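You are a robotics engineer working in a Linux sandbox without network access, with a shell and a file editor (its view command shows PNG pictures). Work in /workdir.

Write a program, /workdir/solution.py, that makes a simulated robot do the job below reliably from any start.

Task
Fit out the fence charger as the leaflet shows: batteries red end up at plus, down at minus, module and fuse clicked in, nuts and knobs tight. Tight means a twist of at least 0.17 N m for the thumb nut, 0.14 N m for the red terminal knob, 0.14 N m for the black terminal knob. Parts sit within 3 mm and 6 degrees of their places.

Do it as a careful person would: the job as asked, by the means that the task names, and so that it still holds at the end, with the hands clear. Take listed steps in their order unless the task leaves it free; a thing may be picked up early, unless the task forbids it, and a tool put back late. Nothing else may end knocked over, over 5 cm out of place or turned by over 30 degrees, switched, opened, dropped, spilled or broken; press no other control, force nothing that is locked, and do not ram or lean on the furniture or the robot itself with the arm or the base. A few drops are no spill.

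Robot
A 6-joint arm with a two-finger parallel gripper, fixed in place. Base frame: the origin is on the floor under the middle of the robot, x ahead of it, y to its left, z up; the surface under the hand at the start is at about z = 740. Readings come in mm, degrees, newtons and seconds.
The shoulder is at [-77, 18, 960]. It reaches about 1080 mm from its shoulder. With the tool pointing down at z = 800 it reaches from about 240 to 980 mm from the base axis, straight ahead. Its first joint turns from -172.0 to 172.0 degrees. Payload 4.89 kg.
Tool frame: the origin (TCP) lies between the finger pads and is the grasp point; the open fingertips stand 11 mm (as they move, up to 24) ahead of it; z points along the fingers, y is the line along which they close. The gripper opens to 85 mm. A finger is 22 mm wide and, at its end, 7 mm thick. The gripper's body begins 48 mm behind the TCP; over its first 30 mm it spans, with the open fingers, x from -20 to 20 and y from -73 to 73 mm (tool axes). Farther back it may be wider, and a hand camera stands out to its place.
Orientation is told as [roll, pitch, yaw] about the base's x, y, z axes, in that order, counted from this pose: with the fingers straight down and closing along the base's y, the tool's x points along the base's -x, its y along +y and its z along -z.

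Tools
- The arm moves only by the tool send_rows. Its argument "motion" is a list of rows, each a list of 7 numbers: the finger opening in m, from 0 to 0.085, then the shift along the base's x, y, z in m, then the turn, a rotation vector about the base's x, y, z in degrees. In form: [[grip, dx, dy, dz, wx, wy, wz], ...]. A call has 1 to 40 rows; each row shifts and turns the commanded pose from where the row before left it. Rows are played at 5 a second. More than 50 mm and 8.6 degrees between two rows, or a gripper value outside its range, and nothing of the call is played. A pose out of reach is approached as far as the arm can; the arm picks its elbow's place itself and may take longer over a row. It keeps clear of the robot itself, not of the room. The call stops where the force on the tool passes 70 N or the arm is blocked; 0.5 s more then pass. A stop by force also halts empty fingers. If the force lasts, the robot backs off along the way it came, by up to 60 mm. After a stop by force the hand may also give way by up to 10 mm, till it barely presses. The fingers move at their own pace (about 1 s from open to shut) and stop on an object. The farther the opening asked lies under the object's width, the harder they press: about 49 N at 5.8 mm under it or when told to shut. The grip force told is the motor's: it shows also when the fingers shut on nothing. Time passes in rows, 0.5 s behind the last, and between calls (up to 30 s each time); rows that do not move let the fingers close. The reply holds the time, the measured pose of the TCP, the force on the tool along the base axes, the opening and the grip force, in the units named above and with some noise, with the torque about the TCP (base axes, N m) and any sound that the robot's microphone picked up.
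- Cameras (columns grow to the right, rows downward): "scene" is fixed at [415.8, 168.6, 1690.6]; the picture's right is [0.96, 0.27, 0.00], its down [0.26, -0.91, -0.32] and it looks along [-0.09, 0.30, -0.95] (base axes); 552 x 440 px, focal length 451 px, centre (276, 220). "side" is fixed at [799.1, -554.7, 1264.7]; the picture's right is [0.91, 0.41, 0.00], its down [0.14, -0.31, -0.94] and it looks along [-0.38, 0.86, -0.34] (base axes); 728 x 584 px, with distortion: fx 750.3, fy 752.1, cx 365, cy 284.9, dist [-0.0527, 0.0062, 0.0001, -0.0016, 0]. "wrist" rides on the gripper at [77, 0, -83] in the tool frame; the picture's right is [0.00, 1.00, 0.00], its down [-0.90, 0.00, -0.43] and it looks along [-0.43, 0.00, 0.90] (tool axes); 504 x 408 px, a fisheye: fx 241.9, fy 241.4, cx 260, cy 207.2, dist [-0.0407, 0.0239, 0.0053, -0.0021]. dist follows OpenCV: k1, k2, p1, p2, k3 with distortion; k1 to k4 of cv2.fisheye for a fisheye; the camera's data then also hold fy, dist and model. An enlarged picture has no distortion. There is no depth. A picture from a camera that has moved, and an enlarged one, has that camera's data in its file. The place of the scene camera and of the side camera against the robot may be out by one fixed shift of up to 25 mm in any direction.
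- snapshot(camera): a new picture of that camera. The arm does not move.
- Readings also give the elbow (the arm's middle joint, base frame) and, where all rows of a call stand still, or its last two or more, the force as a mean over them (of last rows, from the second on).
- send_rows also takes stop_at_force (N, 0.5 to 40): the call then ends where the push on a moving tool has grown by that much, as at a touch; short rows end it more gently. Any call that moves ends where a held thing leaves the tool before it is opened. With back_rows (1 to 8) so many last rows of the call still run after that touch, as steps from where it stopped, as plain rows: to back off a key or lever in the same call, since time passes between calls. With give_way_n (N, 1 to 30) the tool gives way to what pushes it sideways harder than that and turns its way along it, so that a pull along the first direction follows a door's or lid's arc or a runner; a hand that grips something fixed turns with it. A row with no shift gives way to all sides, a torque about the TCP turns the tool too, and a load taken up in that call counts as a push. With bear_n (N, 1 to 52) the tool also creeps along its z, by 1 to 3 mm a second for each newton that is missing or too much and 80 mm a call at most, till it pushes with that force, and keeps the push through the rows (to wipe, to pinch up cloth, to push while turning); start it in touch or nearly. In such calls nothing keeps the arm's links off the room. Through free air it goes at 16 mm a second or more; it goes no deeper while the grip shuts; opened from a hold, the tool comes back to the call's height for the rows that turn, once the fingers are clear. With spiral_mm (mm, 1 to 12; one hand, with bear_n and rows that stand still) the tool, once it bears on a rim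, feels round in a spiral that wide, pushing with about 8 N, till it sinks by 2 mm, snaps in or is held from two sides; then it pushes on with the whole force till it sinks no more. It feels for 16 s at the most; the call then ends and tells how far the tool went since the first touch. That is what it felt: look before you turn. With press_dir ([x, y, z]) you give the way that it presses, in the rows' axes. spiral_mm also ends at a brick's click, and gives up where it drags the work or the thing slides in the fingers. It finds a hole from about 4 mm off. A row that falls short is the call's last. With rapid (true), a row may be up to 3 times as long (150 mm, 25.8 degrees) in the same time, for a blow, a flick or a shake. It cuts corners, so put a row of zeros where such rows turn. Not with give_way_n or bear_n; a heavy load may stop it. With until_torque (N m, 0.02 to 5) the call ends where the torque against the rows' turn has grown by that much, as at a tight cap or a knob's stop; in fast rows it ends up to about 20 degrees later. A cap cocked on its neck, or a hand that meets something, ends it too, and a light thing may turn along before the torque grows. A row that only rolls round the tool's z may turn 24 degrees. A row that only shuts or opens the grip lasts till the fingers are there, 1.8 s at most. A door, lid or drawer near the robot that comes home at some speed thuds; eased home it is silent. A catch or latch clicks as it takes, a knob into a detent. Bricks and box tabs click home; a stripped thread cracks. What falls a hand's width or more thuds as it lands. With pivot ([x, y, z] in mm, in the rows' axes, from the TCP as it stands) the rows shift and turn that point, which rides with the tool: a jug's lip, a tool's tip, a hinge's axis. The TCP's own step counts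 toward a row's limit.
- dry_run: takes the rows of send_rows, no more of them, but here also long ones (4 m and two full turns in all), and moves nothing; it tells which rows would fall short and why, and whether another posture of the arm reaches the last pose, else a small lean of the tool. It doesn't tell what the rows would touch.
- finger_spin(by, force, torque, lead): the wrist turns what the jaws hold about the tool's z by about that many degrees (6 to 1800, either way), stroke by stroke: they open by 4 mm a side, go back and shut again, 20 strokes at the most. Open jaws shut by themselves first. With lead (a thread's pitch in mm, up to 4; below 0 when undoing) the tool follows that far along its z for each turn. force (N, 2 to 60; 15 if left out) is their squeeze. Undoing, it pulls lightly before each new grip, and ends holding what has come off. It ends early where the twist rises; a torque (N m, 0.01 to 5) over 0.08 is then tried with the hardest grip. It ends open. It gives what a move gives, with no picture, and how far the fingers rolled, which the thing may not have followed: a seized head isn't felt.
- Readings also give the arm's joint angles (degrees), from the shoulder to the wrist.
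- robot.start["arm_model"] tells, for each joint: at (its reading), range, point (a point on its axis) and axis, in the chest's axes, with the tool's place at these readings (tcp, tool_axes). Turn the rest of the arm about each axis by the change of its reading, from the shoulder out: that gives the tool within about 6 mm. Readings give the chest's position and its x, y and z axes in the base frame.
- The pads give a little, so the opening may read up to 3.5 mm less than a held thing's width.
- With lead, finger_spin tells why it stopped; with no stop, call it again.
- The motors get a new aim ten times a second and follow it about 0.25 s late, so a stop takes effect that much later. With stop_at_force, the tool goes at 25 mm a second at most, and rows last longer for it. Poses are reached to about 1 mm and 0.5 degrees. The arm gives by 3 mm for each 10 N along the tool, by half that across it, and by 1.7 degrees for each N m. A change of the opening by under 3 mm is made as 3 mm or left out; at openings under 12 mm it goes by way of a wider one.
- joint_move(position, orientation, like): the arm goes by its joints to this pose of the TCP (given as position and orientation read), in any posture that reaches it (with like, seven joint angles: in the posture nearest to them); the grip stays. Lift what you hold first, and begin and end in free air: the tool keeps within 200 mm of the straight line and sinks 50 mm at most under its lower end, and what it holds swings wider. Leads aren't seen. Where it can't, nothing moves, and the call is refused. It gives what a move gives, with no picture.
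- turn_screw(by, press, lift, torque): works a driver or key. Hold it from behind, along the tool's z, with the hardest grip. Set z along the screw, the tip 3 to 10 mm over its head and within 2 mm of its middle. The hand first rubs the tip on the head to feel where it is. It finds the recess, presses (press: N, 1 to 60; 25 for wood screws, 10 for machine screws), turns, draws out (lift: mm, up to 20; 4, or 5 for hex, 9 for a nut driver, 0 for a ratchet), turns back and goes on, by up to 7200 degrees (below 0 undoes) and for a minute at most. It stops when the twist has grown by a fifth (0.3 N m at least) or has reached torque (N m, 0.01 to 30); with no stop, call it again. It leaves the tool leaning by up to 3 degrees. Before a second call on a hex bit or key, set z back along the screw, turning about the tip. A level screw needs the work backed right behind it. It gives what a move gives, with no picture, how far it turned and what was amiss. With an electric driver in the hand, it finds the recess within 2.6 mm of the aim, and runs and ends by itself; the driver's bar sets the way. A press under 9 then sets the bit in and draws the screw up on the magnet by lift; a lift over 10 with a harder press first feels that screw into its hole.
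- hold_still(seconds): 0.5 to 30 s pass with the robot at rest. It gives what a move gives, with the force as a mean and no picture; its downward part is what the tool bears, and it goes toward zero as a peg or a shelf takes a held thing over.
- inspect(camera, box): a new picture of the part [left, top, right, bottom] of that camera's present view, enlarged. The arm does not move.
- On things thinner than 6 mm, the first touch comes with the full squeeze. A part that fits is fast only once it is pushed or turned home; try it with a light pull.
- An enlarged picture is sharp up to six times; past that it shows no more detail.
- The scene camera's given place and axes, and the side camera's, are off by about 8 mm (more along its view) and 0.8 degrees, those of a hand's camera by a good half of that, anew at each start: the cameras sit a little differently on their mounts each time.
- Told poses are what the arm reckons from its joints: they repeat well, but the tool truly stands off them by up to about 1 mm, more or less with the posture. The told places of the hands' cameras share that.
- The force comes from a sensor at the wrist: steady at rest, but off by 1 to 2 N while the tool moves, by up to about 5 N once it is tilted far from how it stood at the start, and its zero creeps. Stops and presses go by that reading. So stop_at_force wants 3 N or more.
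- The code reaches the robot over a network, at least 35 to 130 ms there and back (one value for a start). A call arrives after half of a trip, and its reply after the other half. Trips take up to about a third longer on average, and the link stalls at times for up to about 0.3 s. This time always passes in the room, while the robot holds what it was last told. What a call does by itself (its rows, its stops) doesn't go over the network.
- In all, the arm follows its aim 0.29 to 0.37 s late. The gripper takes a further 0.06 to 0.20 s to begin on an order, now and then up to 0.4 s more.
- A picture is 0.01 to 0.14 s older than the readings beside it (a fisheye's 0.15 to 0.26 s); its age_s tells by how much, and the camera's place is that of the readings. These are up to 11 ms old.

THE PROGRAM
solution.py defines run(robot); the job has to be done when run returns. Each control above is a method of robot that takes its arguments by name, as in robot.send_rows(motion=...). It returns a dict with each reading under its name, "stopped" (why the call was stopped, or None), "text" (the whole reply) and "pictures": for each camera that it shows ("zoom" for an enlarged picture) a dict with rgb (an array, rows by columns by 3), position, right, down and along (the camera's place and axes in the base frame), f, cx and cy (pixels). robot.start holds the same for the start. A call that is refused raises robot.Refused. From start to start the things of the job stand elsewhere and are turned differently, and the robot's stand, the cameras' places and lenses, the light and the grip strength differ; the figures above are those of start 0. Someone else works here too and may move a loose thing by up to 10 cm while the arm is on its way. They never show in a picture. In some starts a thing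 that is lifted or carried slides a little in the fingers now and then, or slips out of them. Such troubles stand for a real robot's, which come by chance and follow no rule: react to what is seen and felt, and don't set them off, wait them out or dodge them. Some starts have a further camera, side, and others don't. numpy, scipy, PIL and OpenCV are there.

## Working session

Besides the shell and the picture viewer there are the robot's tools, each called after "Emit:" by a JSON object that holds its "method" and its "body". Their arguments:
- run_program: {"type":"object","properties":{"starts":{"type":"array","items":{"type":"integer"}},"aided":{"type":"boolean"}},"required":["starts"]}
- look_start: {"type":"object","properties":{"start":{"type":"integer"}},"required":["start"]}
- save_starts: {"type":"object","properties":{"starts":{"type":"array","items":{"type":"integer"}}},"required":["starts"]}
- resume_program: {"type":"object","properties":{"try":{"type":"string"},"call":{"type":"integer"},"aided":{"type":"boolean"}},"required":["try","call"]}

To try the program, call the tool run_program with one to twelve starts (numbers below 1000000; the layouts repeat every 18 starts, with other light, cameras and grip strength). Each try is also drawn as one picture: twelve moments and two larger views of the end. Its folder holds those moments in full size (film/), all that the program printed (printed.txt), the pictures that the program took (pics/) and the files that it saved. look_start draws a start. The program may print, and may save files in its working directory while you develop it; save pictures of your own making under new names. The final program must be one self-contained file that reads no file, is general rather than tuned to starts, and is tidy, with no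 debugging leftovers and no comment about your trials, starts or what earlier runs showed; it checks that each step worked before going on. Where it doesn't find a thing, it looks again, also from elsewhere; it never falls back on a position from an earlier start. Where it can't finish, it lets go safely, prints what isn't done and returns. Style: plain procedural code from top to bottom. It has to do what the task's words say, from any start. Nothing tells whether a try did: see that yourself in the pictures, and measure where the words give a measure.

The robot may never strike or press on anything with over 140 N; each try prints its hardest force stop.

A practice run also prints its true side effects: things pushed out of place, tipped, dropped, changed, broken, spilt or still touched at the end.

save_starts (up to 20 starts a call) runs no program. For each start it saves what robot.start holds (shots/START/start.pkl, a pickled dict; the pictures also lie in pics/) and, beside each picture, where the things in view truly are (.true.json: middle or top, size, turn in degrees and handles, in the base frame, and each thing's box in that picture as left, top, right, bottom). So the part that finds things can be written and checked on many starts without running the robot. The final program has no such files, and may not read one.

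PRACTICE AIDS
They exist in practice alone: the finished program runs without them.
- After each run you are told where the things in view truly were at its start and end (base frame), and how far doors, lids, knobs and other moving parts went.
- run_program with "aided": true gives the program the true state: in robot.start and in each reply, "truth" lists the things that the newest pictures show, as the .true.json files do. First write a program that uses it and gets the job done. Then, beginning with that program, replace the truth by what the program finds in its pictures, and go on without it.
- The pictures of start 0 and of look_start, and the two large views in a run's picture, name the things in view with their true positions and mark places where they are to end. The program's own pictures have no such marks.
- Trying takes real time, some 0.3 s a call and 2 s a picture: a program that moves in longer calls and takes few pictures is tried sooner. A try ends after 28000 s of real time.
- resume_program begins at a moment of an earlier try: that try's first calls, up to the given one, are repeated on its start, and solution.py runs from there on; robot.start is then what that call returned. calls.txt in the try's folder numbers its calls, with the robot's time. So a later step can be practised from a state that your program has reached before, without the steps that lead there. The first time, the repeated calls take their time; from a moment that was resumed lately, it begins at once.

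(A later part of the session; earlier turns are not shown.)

Emit:
{"method": "run_program", "body": {"starts": [19,20,21,22,23,24,25,26,27,28,29,30], "aided": true}}

```text
start 19: the program ran to its end; ended at 39 s after 30 calls; force stops 0; side effects: none; picture: runs/008_start19/film.png
truly, at the start (base frame, mm): fence charger case middle [282.0, 615.0, 785.0], turned 122.0 degrees; battery middle [8.0, 819.0, 762.0], turned -45.0 degrees; battery middle [47.0, 778.0, 762.0], turned -45.0 degrees; battery middle [86.0, 739.0, 762.0], turned -45.0 degrees; battery middle [73.0, 884.0, 762.0], turned -45.0 degrees; battery middle [113.0, 844.0, 762.0], turned -45.0 degrees; battery middle [151.0, 804.0, 762.0], turned -45.0 degrees; battery cover middle [579.0, 353.0, 761.0], turned -98.0 degrees; thumb nut middle [151.0, 488.0, 747.0], turned -83.0 degrees; thumb nut middle [182.0, 451.0, 747.0], turned -44.0 degrees; red terminal knob middle [239.0, 457.0, 751.0], turned 20.0 degrees; black terminal knob middle [342.0, 404.0, 751.0], turned -21.0 degrees; pulse module middle [504.0, 562.0, 755.0], turned -136.0 degrees; blade fuse middle [422.0, 383.0, 744.0], turned 56.0 degrees; tree spindle middle [668.0, 173.0, 854.0], turned -45.0 degrees; pillar middle [746.0, 300.0, 834.0], turned -45.0 degrees
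truly, at the end (base frame, mm): fence charger case middle [282.0, 615.0, 785.0], turned 122.0 degrees; battery middle [8.0, 819.0, 762.0], turned -45.0 degrees; battery middle [47.0, 778.0, 762.0], turned -45.0 degrees; battery middle [86.0, 739.0, 762.0], turned -45.0 degrees; battery middle [73.0, 884.0, 762.0], turned -45.0 degrees; battery middle [113.0, 844.0, 762.0], turned -45.0 degrees; battery middle [151.0, 804.0, 762.0], turned -45.0 degrees; battery cover middle [579.0, 353.0, 761.0], turned -98.0 degrees; thumb nut middle [151.0, 488.0, 747.0], turned -83.0 degrees; thumb nut middle [182.0, 451.0, 747.0], turned -44.0 degrees; red terminal knob middle [239.0, 457.0, 751.0], turned 20.0 degrees; black terminal knob middle [342.0, 404.0, 751.0], turned -21.0 degrees; pulse module middle [504.0, 562.0, 755.0], turned -136.0 degrees; blade fuse middle [422.0, 383.0, 744.0], turned 56.0 degrees
32 14:11:43

start 20: the program ran to its end; ended at 41 s after 30 calls; force stops 0; side effects: none; picture: runs/008_start20/film.png
truly, at the start (base frame, mm): fence charger case middle [325.0, 657.0, 785.0], turned -49.0 degrees; battery middle [79.0, 890.0, 762.0], turned -45.0 degrees; battery middle [117.0, 849.0, 762.0], turned -45.0 degrees; battery middle [157.0, 809.0, 762.0], turned -45.0 degrees; battery middle [144.0, 955.0, 762.0], turned -45.0 degrees; battery middle [184.0, 915.0, 762.0], turned -45.0 degrees; battery middle [222.0, 874.0, 762.0], turned -45.0 degrees; battery cover middle [570.0, 415.0, 761.0], turned -120.0 degrees; thumb nut middle [127.0, 691.0, 747.0], turned -65.0 degrees; thumb nut middle [215.0, 484.0, 747.0], turned -95.0 degrees; red terminal knob middle [214.0, 567.0, 751.0], turned 139.0 degrees; black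 terminal knob middle [304.0, 492.0, 751.0], turned -48.0 degrees; pulse module middle [530.0, 566.0, 770.0], turned -45.0 degrees; blade fuse middle [431.0, 482.0, 744.0], turned -123.0 degrees
truly, at the end (base frame, mm): fence charger case middle [325.0, 657.0, 785.0], turned -49.0 degrees; battery middle [79.0, 890.0, 762.0], turned -45.0 degrees; battery middle [117.0, 849.0, 762.0], turned -45.0 degrees; battery middle [157.0, 809.0, 762.0], turned -45.0 degrees; battery middle [144.0, 955.0, 762.0], turned -45.0 degrees; battery middle [184.0, 915.0, 762.0], turned -45.0 degrees; battery middle [222.0, 874.0, 762.0], turned -45.0 degrees; battery cover middle [570.0, 415.0, 761.0], turned -120.0 degrees; thumb nut middle [127.0, 691.0, 747.0], turned -65.0 degrees; thumb nut middle [215.0, 484.0, 747.0], turned -95.0 degrees; red terminal knob middle [214.0, 567.0, 751.0], turned 139.0 degrees; black terminal knob middle [304.0, 492.0, 751.0], turned -48.0 degrees; pulse module middle [530.0, 566.0, 770.0], turned -45.0 degrees; blade fuse middle [431.0, 482.0, 744.0], turned -123.0 degrees
34 14:11:23

start 21: the program ran to its end; ended at 37 s after 30 calls; force stops 0; side effects: none; picture: runs/008_start21/film.png
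truly, at the start (base frame, mm): fence charger case middle [397.0, 645.0, 785.0], turned -39.0 degrees; battery middle [79.0, 819.0, 762.0], turned -45.0 degrees; battery middle [117.0, 778.0, 762.0], turned -45.0 degrees; battery middle [157.0, 739.0, 762.0], turned -45.0 degrees; battery middle [144.0, 884.0, 762.0], turned -45.0 degrees; battery middle [183.0, 844.0, 762.0], turned -45.0 degrees; battery middle [222.0, 804.0, 762.0], turned -45.0 degrees; battery cover middle [632.0, 340.0, 761.0], turned -14.0 degrees; thumb nut middle [217.0, 653.0, 747.0], turned 94.0 degrees; thumb nut middle [256.0, 609.0, 747.0], turned -117.0 degrees; red terminal knob middle [261.0, 537.0, 751.0], turned -159.0 degrees; black terminal knob middle [393.0, 471.0, 751.0], turned 37.0 degrees; pulse module middle [530.0, 495.0, 770.0], turned -45.0 degrees; blade fuse middle [395.0, 386.0, 744.0], turned -169.0 degrees
truly, at the end (base frame, mm): fence charger case middle [397.0, 645.0, 785.0], turned -39.0 degrees; battery middle [79.0, 819.0, 762.0], turned -45.0 degrees; battery middle [117.0, 778.0, 762.0], turned -45.0 degrees; battery middle [157.0, 739.0, 762.0], turned -45.0 degrees; battery middle [144.0, 884.0, 762.0], turned -45.0 degrees; battery middle [183.0, 844.0, 762.0], turned -45.0 degrees; battery middle [222.0, 804.0, 762.0], turned -45.0 degrees; battery cover middle [632.0, 340.0, 761.0], turned -14.0 degrees; thumb nut middle [217.0, 653.0, 747.0], turned 94.0 degrees; thumb nut middle [256.0, 609.0, 747.0], turned -117.0 degrees; red terminal knob middle [261.0, 537.0, 751.0], turned -159.0 degrees; black terminal knob middle [393.0, 471.0, 751.0], turned 37.0 degrees; pulse module middle [530.0, 495.0, 770.0], turned -45.0 degrees; blade fuse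 middle [395.0, 386.0, 744.0], turned -169.0 degrees
28 14:10:58

start 22: the program ran to its end; ended at 39 s after 30 calls; force stops 0; side effects: none; picture: runs/008_start22/film.png
truly, at the start (base frame, mm): fence charger case middle [326.0, 634.0, 785.0], turned -41.0 degrees; battery middle [44.0, 784.0, 762.0], turned -45.0 degrees; battery middle [82.0, 743.0, 762.0], turned -45.0 degrees; battery middle [122.0, 703.0, 762.0], turned -45.0 degrees; battery middle [109.0, 849.0, 762.0], turned -45.0 degrees; battery middle [148.0, 809.0, 762.0], turned -45.0 degrees; battery middle [187.0, 768.0, 762.0], turned -45.0 degrees; battery cover middle [470.0, 230.0, 761.0], turned 46.0 degrees; thumb nut middle [148.0, 617.0, 747.0], turned 18.0 degrees; thumb nut middle [235.0, 539.0, 747.0], turned -70.0 degrees; red terminal knob middle [279.0, 457.0, 751.0], turned -74.0 degrees; black terminal knob middle [241.0, 405.0, 751.0], turned -32.0 degrees; pulse module middle [560.0, 500.0, 755.0], turned 38.0 degrees; blade fuse middle [453.0, 417.0, 762.0], turned -45.0 degrees
truly, at the end (base frame, mm): fence charger case middle [326.0, 634.0, 785.0], turned -41.0 degrees; battery middle [44.0, 784.0, 762.0], turned -45.0 degrees; battery middle [82.0, 743.0, 762.0], turned -45.0 degrees; battery middle [122.0, 703.0, 762.0], turned -45.0 degrees; battery middle [109.0, 849.0, 762.0], turned -45.0 degrees; battery middle [148.0, 809.0, 762.0], turned -45.0 degrees; battery middle [187.0, 768.0, 762.0], turned -45.0 degrees; battery cover middle [470.0, 230.0, 761.0], turned 46.0 degrees; thumb nut middle [148.0, 617.0, 747.0], turned 18.0 degrees; thumb nut middle [235.0, 539.0, 747.0], turned -70.0 degrees; red terminal knob middle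 [279.0, 457.0, 751.0], turned -74.0 degrees; black terminal knob middle [241.0, 405.0, 751.0], turned -32.0 degrees; pulse module middle [560.0, 500.0, 755.0], turned 38.0 degrees; blade fuse middle [453.0, 417.0, 762.0], turned -45.0 degrees
32 14:11:20

start 23: the program ran to its end; ended at 39 s after 30 calls; force stops 0; side effects: none; picture: runs/008_start23/film.png
truly, at the start (base frame, mm): fence charger case middle [588.0, 258.0, 785.0], turned 108.0 degrees; battery middle [535.0, 573.0, 762.0], turned -90.0 degrees; battery middle [533.0, 517.0, 762.0], turned -90.0 degrees; battery middle [533.0, 461.0, 762.0], turned -90.0 degrees; battery middle [627.0, 573.0, 762.0], turned -90.0 degrees; battery middle [627.0, 517.0, 762.0], turned -90.0 degrees; battery middle [625.0, 461.0, 762.0], turned -90.0 degrees; battery cover middle [455.0, -177.0, 761.0], turned -46.0 degrees; thumb nut middle [449.0, 327.0, 747.0], turned -140.0 degrees; thumb nut middle [398.0, 304.0, 747.0], turned 91.0 degrees; red terminal knob middle [392.0, 212.0, 751.0], turned 24.0 degrees; black terminal knob middle [453.0, 23.0, 751.0], turned 129.0 degrees; pulse module middle [671.0, -57.0, 755.0], turned 180.0 degrees; blade fuse middle [556.0, -42.0, 744.0], turned -66.0 degrees; pillar middle [690.0, -315.0, 834.0], turned -90.0 degrees; pillar middle [690.0, -365.0, 834.0], turned -90.0 degrees
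truly, at the end (base frame, mm): fence charger case middle [588.0, 258.0, 785.0], turned 108.0 degrees; battery middle [535.0, 573.0, 762.0], turned -90.0 degrees; battery middle [533.0, 517.0, 762.0], turned -90.0 degrees; battery middle [533.0, 461.0, 762.0], turned -90.0 degrees; battery middle [627.0, 573.0, 762.0], turned -90.0 degrees; battery middle [627.0, 517.0, 762.0], turned -90.0 degrees; battery middle [625.0, 461.0, 762.0], turned -90.0 degrees; battery cover middle [455.0, -177.0, 761.0], turned -46.0 degrees; thumb nut middle [449.0, 327.0, 747.0], turned -140.0 degrees; thumb nut middle [398.0, 304.0, 747.0], turned 91.0 degrees; red terminal knob middle [392.0, 212.0, 751.0], turned 24.0 degrees; black terminal knob middle [453.0, 23.0, 751.0], turned 129.0 degrees; pulse module middle [671.0, -57.0, 755.0], turned 180.0 degrees; blade fuse middle [556.0, -42.0, 744.0], turned -66.0 degrees
33 14:11:18

start 24: the program ran to its end; ended at 42 s after 30 calls; force stops 0; side effects: none; picture: runs/008_start24/film.png
truly, at the start (base frame, mm): fence charger case middle [613.0, 201.0, 785.0], turned -82.0 degrees; battery middle [535.0, 523.0, 762.0], turned -90.0 degrees; battery middle [533.0, 467.0, 762.0], turned -90.0 degrees; battery middle [533.0, 411.0, 762.0], turned -90.0 degrees; battery middle [627.0, 523.0, 762.0], turned -90.0 degrees; battery middle [627.0, 467.0, 762.0], turned -90.0 degrees; battery middle [625.0, 411.0, 762.0], turned -90.0 degrees; battery cover middle [549.0, -232.0, 761.0], turned -160.0 degrees; thumb nut middle [320.0, 186.0, 747.0], turned -55.0 degrees; thumb nut middle [439.0, 256.0, 747.0], turned 129.0 degrees; red terminal knob middle [471.0, 53.0, 751.0], turned 94.0 degrees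; black terminal knob middle [446.0, 134.0, 751.0], turned -72.0 degrees; pulse module middle [696.0, 8.0, 755.0], turned -69.0 degrees; blade fuse middle [491.0, -5.0, 744.0], turned -50.0 degrees
truly, at the end (base frame, mm): fence charger case middle [613.0, 201.0, 785.0], turned -82.0 degrees; battery middle [535.0, 523.0, 762.0], turned -90.0 degrees; battery middle [533.0, 467.0, 762.0], turned -90.0 degrees; battery middle [533.0, 411.0, 762.0], turned -90.0 degrees; battery middle [627.0, 523.0, 762.0], turned -90.0 degrees; battery middle [627.0, 467.0, 762.0], turned -90.0 degrees; battery middle [625.0, 411.0, 762.0], turned -90.0 degrees; battery cover middle [549.0, -232.0, 761.0], turned -160.0 degrees; thumb nut middle [320.0, 186.0, 747.0], turned -55.0 degrees; thumb nut middle [439.0, 256.0, 747.0], turned 129.0 degrees; red terminal knob middle [471.0, 53.0, 751.0], turned 94.0 degrees; black terminal knob middle [446.0, 134.0, 751.0], turned -72.0 degrees; pulse module middle [696.0, 8.0, 755.0], turned -69.0 degrees; blade fuse middle [491.0, -5.0, 744.0], turned -50.0 degrees
31 14:11:01

start 25: the program crashed; ended at 3 s after 3 calls; force stops 0; side effects: none; picture: runs/008_start25/film.png
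truly, at the start (base frame, mm): fence charger case middle [394.0, 712.0, 785.0], turned -46.0 degrees; battery middle [114.0, 854.0, 762.0], turned -45.0 degrees; battery middle [153.0, 814.0, 762.0], turned -45.0 degrees; battery middle [192.0, 774.0, 762.0], turned -45.0 degrees; battery middle [179.0, 919.0, 762.0], turned -45.0 degrees; battery middle [219.0, 880.0, 762.0], turned -45.0 degrees; battery middle [257.0, 839.0, 762.0], turned -45.0 degrees; battery cover middle [583.0, 291.0, 761.0], turned 127.0 degrees; thumb nut middle [279.0, 614.0, 747.0], turned 122.0 degrees; thumb nut middle [223.0, 659.0, 747.0], turned 115.0 degrees; red terminal knob middle [349.0, 527.0, 751.0], turned 179.0 degrees; black terminal knob middle [400.0, 431.0, 751.0], turned -96.0 degrees; pulse module middle [663.0, 624.0, 755.0], turned 21.0 degrees; blade fuse middle [577.0, 445.0, 744.0], turned 139.0 degrees
truly, at the end (base frame, mm): fence charger case middle [394.0, 712.0, 785.0], turned -46.0 degrees; battery middle [114.0, 854.0, 762.0], turned -45.0 degrees; battery middle [153.0, 814.0, 762.0], turned -45.0 degrees; battery middle [192.0, 774.0, 762.0], turned -45.0 degrees; battery middle [179.0, 919.0, 762.0], turned -45.0 degrees; battery middle [219.0, 880.0, 762.0], turned -45.0 degrees; battery middle [257.0, 839.0, 762.0], turned -45.0 degrees; battery cover middle [583.0, 291.0, 761.0], turned 127.0 degrees; thumb nut middle [279.0, 614.0, 747.0], turned 122.0 degrees; thumb nut middle [223.0, 659.0, 747.0], turned 115.0 degrees; red terminal knob middle [349.0, 527.0, 751.0], turned 179.0 degrees; black terminal knob middle [400.0, 431.0, 751.0], turned -96.0 degrees; pulse module middle [663.0, 624.0, 755.0], turned 21.0 degrees; blade fuse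 middle [577.0, 445.0, 744.0], turned 139.0 degrees; leaflet middle [513.0, 929.0, 873.0], turned -35.0 degrees
Traceback (most recent call last):
  File "solution.py", line 14, in run
    view(c,0,-20,340,B,'case'); view(c,95,-15,320,B,'case'); view(c,-95,-15,320,B,'case'); view(c,0,15,290,B,'case')
                                ~~~~^^^^^^^^^^^^^^^^^^^^^^^
  File "solution.py", line 11, in view
    sweep(np.array(target)-al*dist-cam,yaw,tilt,grip=grip,step=48,hold=2)
    ~~~~~^^^^^^^^^^^^^^^^^^^^^^^^^^^^^^^^^^^^^^^^^^^^^^^^^^^^^^^^^^^^^^^^
  File "/workdir/lib0.py", line 64, in sweep
    r=rows(m[:40]); m=m[40:]
  File "/workdir/lib0.py", line 18, in rows
    def rows(m, **k): return note(S['robot'].send_rows(motion=[[float(x) for x in r] for r in m], **k))
                                  ~~~~~~~~~~~~~~~~~~~~^^^^^^^^^^^^^^^^^^^^^^^^^^^^^^^^^^^^^^^^^^^^^^^^
Refused: row 1 steps farther than a row can; nothing moved

start 26: the program ran to its end; ended at 41 s after 30 calls; force stops 0; side effects: none; picture: runs/008_start26/film.png
truly, at the start (base frame, mm): fence charger case middle [286.0, 640.0, 785.0], turned 136.0 degrees; battery middle [8.0, 819.0, 762.0], turned -45.0 degrees; battery middle [47.0, 778.0, 762.0], turned -45.0 degrees; battery middle [86.0, 739.0, 762.0], turned -45.0 degrees; battery middle [73.0, 884.0, 762.0], turned -45.0 degrees; battery middle [113.0, 844.0, 762.0], turned -45.0 degrees; battery middle [151.0, 804.0, 762.0], turned -45.0 degrees; battery cover middle [539.0, 318.0, 761.0], turned -69.0 degrees; thumb nut middle [91.0, 510.0, 747.0], turned -5.0 degrees; thumb nut middle [251.0, 536.0, 747.0], turned -171.0 degrees; red terminal knob middle [329.0, 447.0, 751.0], turned 44.0 degrees; black terminal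 knob middle [106.0, 439.0, 751.0], turned -22.0 degrees; pulse module middle [460.0, 495.0, 770.0], turned -45.0 degrees; blade fuse middle [359.0, 329.0, 744.0], turned -33.0 degrees
truly, at the end (base frame, mm): fence charger case middle [286.0, 640.0, 785.0], turned 136.0 degrees; battery middle [8.0, 819.0, 762.0], turned -45.0 degrees; battery middle [47.0, 778.0, 762.0], turned -45.0 degrees; battery middle [86.0, 739.0, 762.0], turned -45.0 degrees; battery middle [73.0, 884.0, 762.0], turned -45.0 degrees; battery middle [113.0, 844.0, 762.0], turned -45.0 degrees; battery middle [151.0, 804.0, 762.0], turned -45.0 degrees; battery cover middle [539.0, 318.0, 761.0], turned -69.0 degrees; thumb nut middle [91.0, 510.0, 747.0], turned -5.0 degrees; thumb nut middle [251.0, 536.0, 747.0], turned -171.0 degrees; red terminal knob middle [329.0, 447.0, 751.0], turned 44.0 degrees; black terminal knob middle [106.0, 439.0, 751.0], turned -22.0 degrees; pulse module middle [460.0, 495.0, 770.0], turned -45.0 degrees; blade fuse middle [359.0, 329.0, 744.0], turned -33.0 degrees
30 14:10:58

start 27: the program ran to its end; ended at 41 s after 30 calls; force stops 0; side effects: none; picture: runs/008_start27/film.png
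truly, at the start (base frame, mm): fence charger case middle [513.0, 612.0, 785.0], turned -41.0 degrees; battery middle [220.0, 819.0, 762.0], turned -45.0 degrees; battery middle [259.0, 778.0, 762.0], turned -45.0 degrees; battery middle [298.0, 739.0, 762.0], turned -45.0 degrees; battery middle [285.0, 884.0, 762.0], turned -45.0 degrees; battery middle [325.0, 844.0, 762.0], turned -45.0 degrees; battery middle [363.0, 804.0, 762.0], turned -45.0 degrees; battery cover middle [748.0, 306.0, 761.0], turned 157.0 degrees; thumb nut middle [467.0, 510.0, 747.0], turned -50.0 degrees; thumb nut middle [315.0, 550.0, 747.0], turned 21.0 degrees; red terminal knob middle [447.0, 420.0, 751.0], turned -111.0 degrees; black terminal knob middle [487.0, 456.0, 751.0], turned -86.0 degrees; pulse module middle [674.0, 614.0, 755.0], turned -146.0 degrees; blade fuse middle [789.0, 540.0, 744.0], turned -56.0 degrees
truly, at the end (base frame, mm): fence charger case middle [513.0, 612.0, 785.0], turned -41.0 degrees; battery middle [220.0, 819.0, 762.0], turned -45.0 degrees; battery middle [259.0, 778.0, 762.0], turned -45.0 degrees; battery middle [298.0, 739.0, 762.0], turned -45.0 degrees; battery middle [285.0, 884.0, 762.0], turned -45.0 degrees; battery middle [325.0, 844.0, 762.0], turned -45.0 degrees; battery middle [363.0, 804.0, 762.0], turned -45.0 degrees; battery cover middle [748.0, 306.0, 761.0], turned 157.0 degrees; thumb nut middle [467.0, 510.0, 747.0], turned -50.0 degrees; thumb nut middle [315.0, 550.0, 747.0], turned 21.0 degrees; red terminal knob middle [447.0, 420.0, 751.0], turned -111.0 degrees; black terminal knob middle [487.0, 456.0, 751.0], turned -86.0 degrees; pulse module middle [674.0, 614.0, 755.0], turned -146.0 degrees; blade fuse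 middle [789.0, 540.0, 744.0], turned -56.0 degrees
32 14:11:39

start 28: the program ran to its end; ended at 39 s after 30 calls; force stops 0; side effects: none; picture: runs/008_start28/film.png
truly, at the start (base frame, mm): fence charger case middle [312.0, 578.0, 785.0], turned 135.0 degrees; battery middle [43.0, 784.0, 762.0], turned -45.0 degrees; battery middle [82.0, 743.0, 762.0], turned -45.0 degrees; battery middle [121.0, 703.0, 762.0], turned -45.0 degrees; battery middle [108.0, 849.0, 762.0], turned -45.0 degrees; battery middle [148.0, 809.0, 762.0], turned -45.0 degrees; battery middle [187.0, 768.0, 762.0], turned -45.0 degrees; battery cover middle [612.0, 301.0, 761.0], turned 144.0 degrees; thumb nut middle [44.0, 560.0, 747.0], turned 57.0 degrees; thumb nut middle [166.0, 585.0, 747.0], turned -48.0 degrees; red terminal knob middle [317.0, 422.0, 751.0], turned -55.0 degrees; black terminal knob middle [282.0, 360.0, 751.0], turned 14.0 degrees; pulse module middle [495.0, 460.0, 770.0], turned -45.0 degrees; blade fuse middle [410.0, 337.0, 744.0], turned -35.0 degrees; pillar middle [781.0, 265.0, 834.0], turned -45.0 degrees; tree spindle middle [704.0, 138.0, 854.0], turned -45.0 degrees
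truly, at the end (base frame, mm): fence charger case middle [312.0, 578.0, 785.0], turned 135.0 degrees; battery middle [43.0, 784.0, 762.0], turned -45.0 degrees; battery middle [82.0, 743.0, 762.0], turned -45.0 degrees; battery middle [121.0, 703.0, 762.0], turned -45.0 degrees; battery middle [108.0, 849.0, 762.0], turned -45.0 degrees; battery middle [148.0, 809.0, 762.0], turned -45.0 degrees; battery middle [187.0, 768.0, 762.0], turned -45.0 degrees; battery cover middle [612.0, 301.0, 761.0], turned 144.0 degrees; thumb nut middle [44.0, 560.0, 747.0], turned 57.0 degrees; thumb nut middle [166.0, 585.0, 747.0], turned -48.0 degrees; red terminal knob middle [317.0, 422.0, 751.0], turned -55.0 degrees; black terminal knob middle [282.0, 360.0, 751.0], turned 14.0 degrees; pulse module middle [495.0, 460.0, 770.0], turned -45.0 degrees; blade fuse middle [410.0, 337.0, 744.0], turned -35.0 degrees
32 14:11:18

start 29: the program ran to its end; ended at 41 s after 30 calls; force stops 0; side effects: none; picture: runs/008_start29/film.png
truly, at the start (base frame, mm): fence charger case middle [419.0, 622.0, 785.0], turned -33.0 degrees; battery middle [114.0, 784.0, 762.0], turned -45.0 degrees; battery middle [153.0, 743.0, 762.0], turned -45.0 degrees; battery middle [192.0, 703.0, 762.0], turned -45.0 degrees; battery middle [179.0, 849.0, 762.0], turned -45.0 degrees; battery middle [219.0, 809.0, 762.0], turned -45.0 degrees; battery middle [257.0, 768.0, 762.0], turned -45.0 degrees; battery cover middle [479.0, 245.0, 761.0], turned -175.0 degrees; thumb nut middle [324.0, 526.0, 747.0], turned -44.0 degrees; thumb nut middle [264.0, 455.0, 747.0], turned -2.0 degrees; red terminal knob middle [274.0, 364.0, 751.0], turned 140.0 degrees;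 black terminal knob middle [388.0, 453.0, 751.0], turned 177.0 degrees; pulse module middle [637.0, 331.0, 755.0], turned -100.0 degrees; blade fuse middle [523.0, 417.0, 762.0], turned -45.0 degrees
truly, at the end (base frame, mm): fence charger case middle [419.0, 622.0, 785.0], turned -33.0 degrees; battery middle [114.0, 784.0, 762.0], turned -45.0 degrees; battery middle [153.0, 743.0, 762.0], turned -45.0 degrees; battery middle [192.0, 703.0, 762.0], turned -45.0 degrees; battery middle [179.0, 849.0, 762.0], turned -45.0 degrees; battery middle [219.0, 809.0, 762.0], turned -45.0 degrees; battery middle [257.0, 768.0, 762.0], turned -45.0 degrees; battery cover middle [479.0, 245.0, 761.0], turned -175.0 degrees; thumb nut middle [324.0, 526.0, 747.0], turned -44.0 degrees; thumb nut middle [264.0, 455.0, 747.0], turned -2.0 degrees; red terminal knob middle [274.0, 364.0, 751.0], turned 140.0 degrees; black terminal knob middle [388.0, 453.0, 751.0], turned 177.0 degrees; pulse module middle [637.0, 331.0, 755.0], turned -100.0 degrees; blade fuse middle [523.0, 417.0, 762.0], turned -45.0 degrees
34 14:11:41

start 30: the program ran to its end; ended at 41 s after 30 calls; force stops 0; side effects: none; picture: runs/008_start30/film.png
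truly, at the start (base frame, mm): fence charger case middle [360.0, 633.0, 785.0], turned 118.0 degrees; battery middle [79.0, 819.0, 762.0], turned -45.0 degrees; battery middle [117.0, 778.0, 762.0], turned -45.0 degrees; battery middle [157.0, 739.0, 762.0], turned -45.0 degrees; battery middle [144.0, 884.0, 762.0], turned -45.0 degrees; battery middle [184.0, 844.0, 762.0], turned -45.0 degrees; battery middle [222.0, 804.0, 762.0], turned -45.0 degrees; battery cover middle [546.0, 311.0, 761.0], turned -109.0 degrees; thumb nut middle [165.0, 515.0, 747.0], turned 12.0 degrees; thumb nut middle [209.0, 538.0, 747.0], turned -116.0 degrees; red terminal knob middle [320.0, 474.0, 751.0], turned -11.0 degrees; black terminal knob middle [224.0, 388.0, 751.0], turned 140.0 degrees; pulse module middle [530.0, 495.0, 770.0], turned -45.0 degrees; blade fuse middle [300.0, 388.0, 744.0], turned -58.0 degrees
truly, at the end (base frame, mm): fence charger case middle [360.0, 633.0, 785.0], turned 118.0 degrees; battery middle [79.0, 819.0, 762.0], turned -45.0 degrees; battery middle [117.0, 778.0, 762.0], turned -45.0 degrees; battery middle [157.0, 739.0, 762.0], turned -45.0 degrees; battery middle [144.0, 884.0, 762.0], turned -45.0 degrees; battery middle [184.0, 844.0, 762.0], turned -45.0 degrees; battery middle [222.0, 804.0, 762.0], turned -45.0 degrees; battery cover middle [546.0, 311.0, 761.0], turned -109.0 degrees; thumb nut middle [165.0, 515.0, 747.0], turned 12.0 degrees; thumb nut middle [209.0, 538.0, 747.0], turned -116.0 degrees; red terminal knob middle [320.0, 474.0, 751.0], turned -11.0 degrees; black terminal knob middle [224.0, 388.0, 751.0], turned 140.0 degrees; pulse module middle [530.0, 495.0, 770.0], turned -45.0 degrees; blade fuse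 middle [300.0, 388.0, 744.0], turned -58.0 degrees
34 14:11:43
```

```bash
cd /workdir; ls; cat lib0.py; cat solution.py; ls runs
```

```text
__pycache__
geo.py
geo2.py
geo3.py
lib0.py
mont.py
pics
runs
shots
solution.py
start0
v
x0.npy
import numpy as np, pickle, cv2
from scipy.spatial.transform import Rotation as Rot
R0 = np.diag([-1., 1., -1.])
S = {}
LOG = []
def rz(a): return Rot.from_euler('z', a, degrees=True).as_matrix()
def ry(a): return Rot.from_euler('y', a, degrees=True).as_matrix()
def rx(a): return Rot.from_euler('x', a, degrees=True).as_matrix()
def tool(yaw, tilt=0.): return rz(yaw) @ ry(-tilt) @ R0   # tilt>0: fingers point away, camera low
def note(r):
    if 'position' in r:
        S['p'] = np.array(r['position'], float)
        S['R'] = Rot.from_euler('xyz', r['orientation'], degrees=True).as_matrix() @ R0
        S['r'] = r
    return r
def init(robot):
    S['robot'] = robot; note(robot.start); S['grip'] = min(85., robot.start['finger_gap'])
def rows(m, **k): return note(S['robot'].send_rows(motion=[[float(x) for x in r] for r in m], **k))
def goto(p, R=None, grip=None, step=40., turn=8., hold=0, **k):
    if grip is not None: S['grip'] = grip
    R = S['R'] if R is None else R
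    d = np.array(p, float) - S['p']; w = Rot.from_matrix(R @ S['R'].T).as_rotvec(degrees=True)
    n = int(max(1, np.ceil(np.linalg.norm(d)/step), np.ceil(np.linalg.norm(w)/turn)))
    m = [[S['grip']/1000, *(d/n/1000), *(w/n)]]*n + [[S['grip']/1000,0,0,0,0,0,0]]*hold
    while m:
        r = rows(m[:40], **k); m = m[40:]
        if r['stopped']: break
    return r
def brief(r, tag=''):
    print(tag, 't', r['clock'], 'p', r['position'], 'o', r['orientation'], 'F', r['wrist_force'], 'T', r['wrist_torque'], 'gap', r['finger_gap'], r['grip_force'], 'stop', r['stopped'],
      {k:v for k,v in r.items() if k not in ('stopped','text','clock','position','orientation','wrist_force','wrist_torque','finger_gap','grip_force','joint angles','elbow',"joints allow a turn about the tool's z of",'chest position','chest axes','truth','pictures')} or '')
def keep(pic, tag):
    LOG.append(dict(tag=tag, pic=pic, p=S['p'].copy(), R=S['R'].copy(), gap=S['r']['finger_gap'], q=S['r']['joint angles']))
    pickle.dump(LOG, open('log.pkl','wb')); return pic
def snap(cam, tag=''): return keep(S['robot'].snapshot(camera=cam)['pictures'][cam], tag)
def zoom(cam, box, tag=''): return keep(S['robot'].inspect(camera=cam, box=[int(round(b)) for b in box])['pictures']['zoom'], tag)
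def project(pic, P):
    d = np.atleast_2d(P) - pic['position']
    c = d @ np.array([pic['right'], pic['down'], pic['along']]).T
    if pic.get('model') == 'fisheye':
        r = np.hypot(c[:,0], c[:,1]); t = np.arctan2(r, c[:,2]); k = pic['dist']
        s = t*(1+k[0]*t**2+k[1]*t**4+k[2]*t**6+k[3]*t**8)/np.maximum(r,1e-9)
        return np.c_[pic['f']*c[:,0]*s+pic['cx'], pic['fy']*c[:,1]*s+pic['cy']]
    return np.c_[pic['f']*c[:,0]/c[:,2]+pic['cx'], pic['f']*c[:,1]/c[:,2]+pic['cy']]
def wrist_now(start):
    w = dict(start['pictures']['wrist']); Rs = Rot.from_euler('xyz', start['orientation'], degrees=True).as_matrix() @ R0
    T = S['R'] @ Rs.T
    w['position'] = S['p'] + T @ (w['position'] - np.array(start['position']))
    for k in ('right','down','along'): w[k] = T @ w[k]
    return w
def zoom_at(cam, base, P, half, tag=''):
    u = project(base, P)[0]
    return zoom(cam, [u[0]-half, u[1]-half, u[0]+half, u[1]+half], tag)
def truth(name): return [t for t in S['r']['truth'] if t['name']==name]
def sweep(p, yaw, tilt, grip=None, step=40., hold=0):
    if grip is not None: S['grip']=grip
    y0,t0=S.get('yt',(0.,0.)); p0=S['p'].copy(); p=np.array(p,float)
    n=int(max(1,np.ceil(np.linalg.norm(p-p0)/step),np.ceil(np.hypot(yaw-y0,tilt-t0)/7.5)))
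    m=[]; Rp=S['R']
    for i in range(1,n+1):
        R=tool(y0+(yaw-y0)*i/n,t0+(tilt-t0)*i/n); m.append([S['grip']/1000,*((p-p0)/n/1000),*Rot.from_matrix(R@Rp.T).as_rotvec(degrees=True)]); Rp=R
    m+=[[S['grip']/1000,0,0,0,0,0,0]]*hold
    while m:
        r=rows(m[:40]); m=m[40:]
        if r['stopped']: break
    S['yt']=(yaw,tilt); return r
def jaws(g,n=1):
    S['grip']=g; return rows([[g/1000,0,0,0,0,0,0]]*n)
Z=np.array([0,0,1.])
def hd(a): return rz(a)[:,0]
CASE=np.array([392.9,506.8,788.]); CR=rz(-45.92)
def cp(x,y,z=0): return CASE+CR@np.array([x,y,z])
def side(P,half=45,tag='side'): return zoom_at('side',S['robot'].start['pictures']['side'],P,half,tag)
def wz(P,half=70,tag='wz'): return zoom_at('wrist',wrist_now(S['robot'].start),P,half,tag)
import pickle as _pk
def resume(robot, yt):
    init(robot); S['yt']=yt; st=_pk.load(open('/workdir/shots/0/start.pkl','rb'))
    S['st']=st
def side(P,half=45,tag='side'): return zoom_at('side',S['st']['pictures']['side'],P,half,tag)
def wz(P,half=70,tag='wz'): return zoom_at('wrist',wrist_now(S['st']),P,half,tag)
def tr(name): return [(t['centre'],t['yaw'],t['tilt']) for t in S['robot'].snapshot(camera='side')['truth'] if t['name']==name]
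import sys,time,json; sys.path.insert(0,'/workdir')
from lib0 import *
def run(robot):
    init(robot); S['st']=robot.start; t0=time.time()
    TT=robot.start['truth']; json.dump(TT,open('truth.json','w'))
    T={t['name']:t for t in TT}
    c=np.array(T['fence charger case']['centre'])+[0,0,3]
    az=lambda p: np.degrees(np.arctan2(p[1],p[0]-60))-11
    def view(target,dyaw,tilt,dist,box,tag,grip=85):
        yaw=az(target)+dyaw; R=tool(yaw,tilt); cam=R@np.array([77,0,-83.]); al=R@np.array([-.4305,0,.9026])
        sweep(np.array(target)-al*dist-cam,yaw,tilt,grip=grip,step=48,hold=2)
        zoom('wrist',box,tag); LOG[-1]['truth']=robot.snapshot(camera='wrist')['truth'] if tag=='over' and 0 else None
    B=[130,60,390,320]
    view(c,0,-20,340,B,'case'); view(c,95,-15,320,B,'case'); view(c,-95,-15,320,B,'case'); view(c,0,15,290,B,'case')
    cy=T['fence charger case']['yaw']; u=hd(cy)
    if np.cross(u,c)[2]<0: u=-u
    v=np.array([-u[1],u[0],0])
    for a in (-230,80,390):
        p=c+u*a-v*10; p[2]=740
        view(p,0,-10,460,[120,10,400,290],'over')
    snap('wrist','fish')
    for n in ['battery cover','pulse module','blade fuse','black terminal knob','red terminal knob','thumb nut']:
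        if n not in T: continue
        p=np.array(T[n]['centre']); yaw=az(p); R=tool(yaw)
        sweep(p+Z*(150 if n=='battery cover' else 125),yaw,0,grip=85,step=48,hold=2); wz(p,105 if n=='battery cover' else 60,n)
    p=np.array([t for t in TT if t['name']=='battery'][1]['centre']); yaw=T['battery']['yaw']+90
    sweep(p+Z*120-hd(yaw)*60,yaw,35,grip=44,step=48,hold=2); wz(p,100,'battery')
    json.dump(robot.snapshot(camera='scene')['truth'],open('truth_end.json','w'))
    print(round(time.time()-t0), time.strftime('%H:%M:%S'))
002_start0
003_start0
004_start0
005_start0
006_start0
007_start0
008_start19
008_start20
008_start21
008_start22
008_start23
008_start24
008_start25
008_start26
008_start27
008_start28
008_start29
008_start30
```

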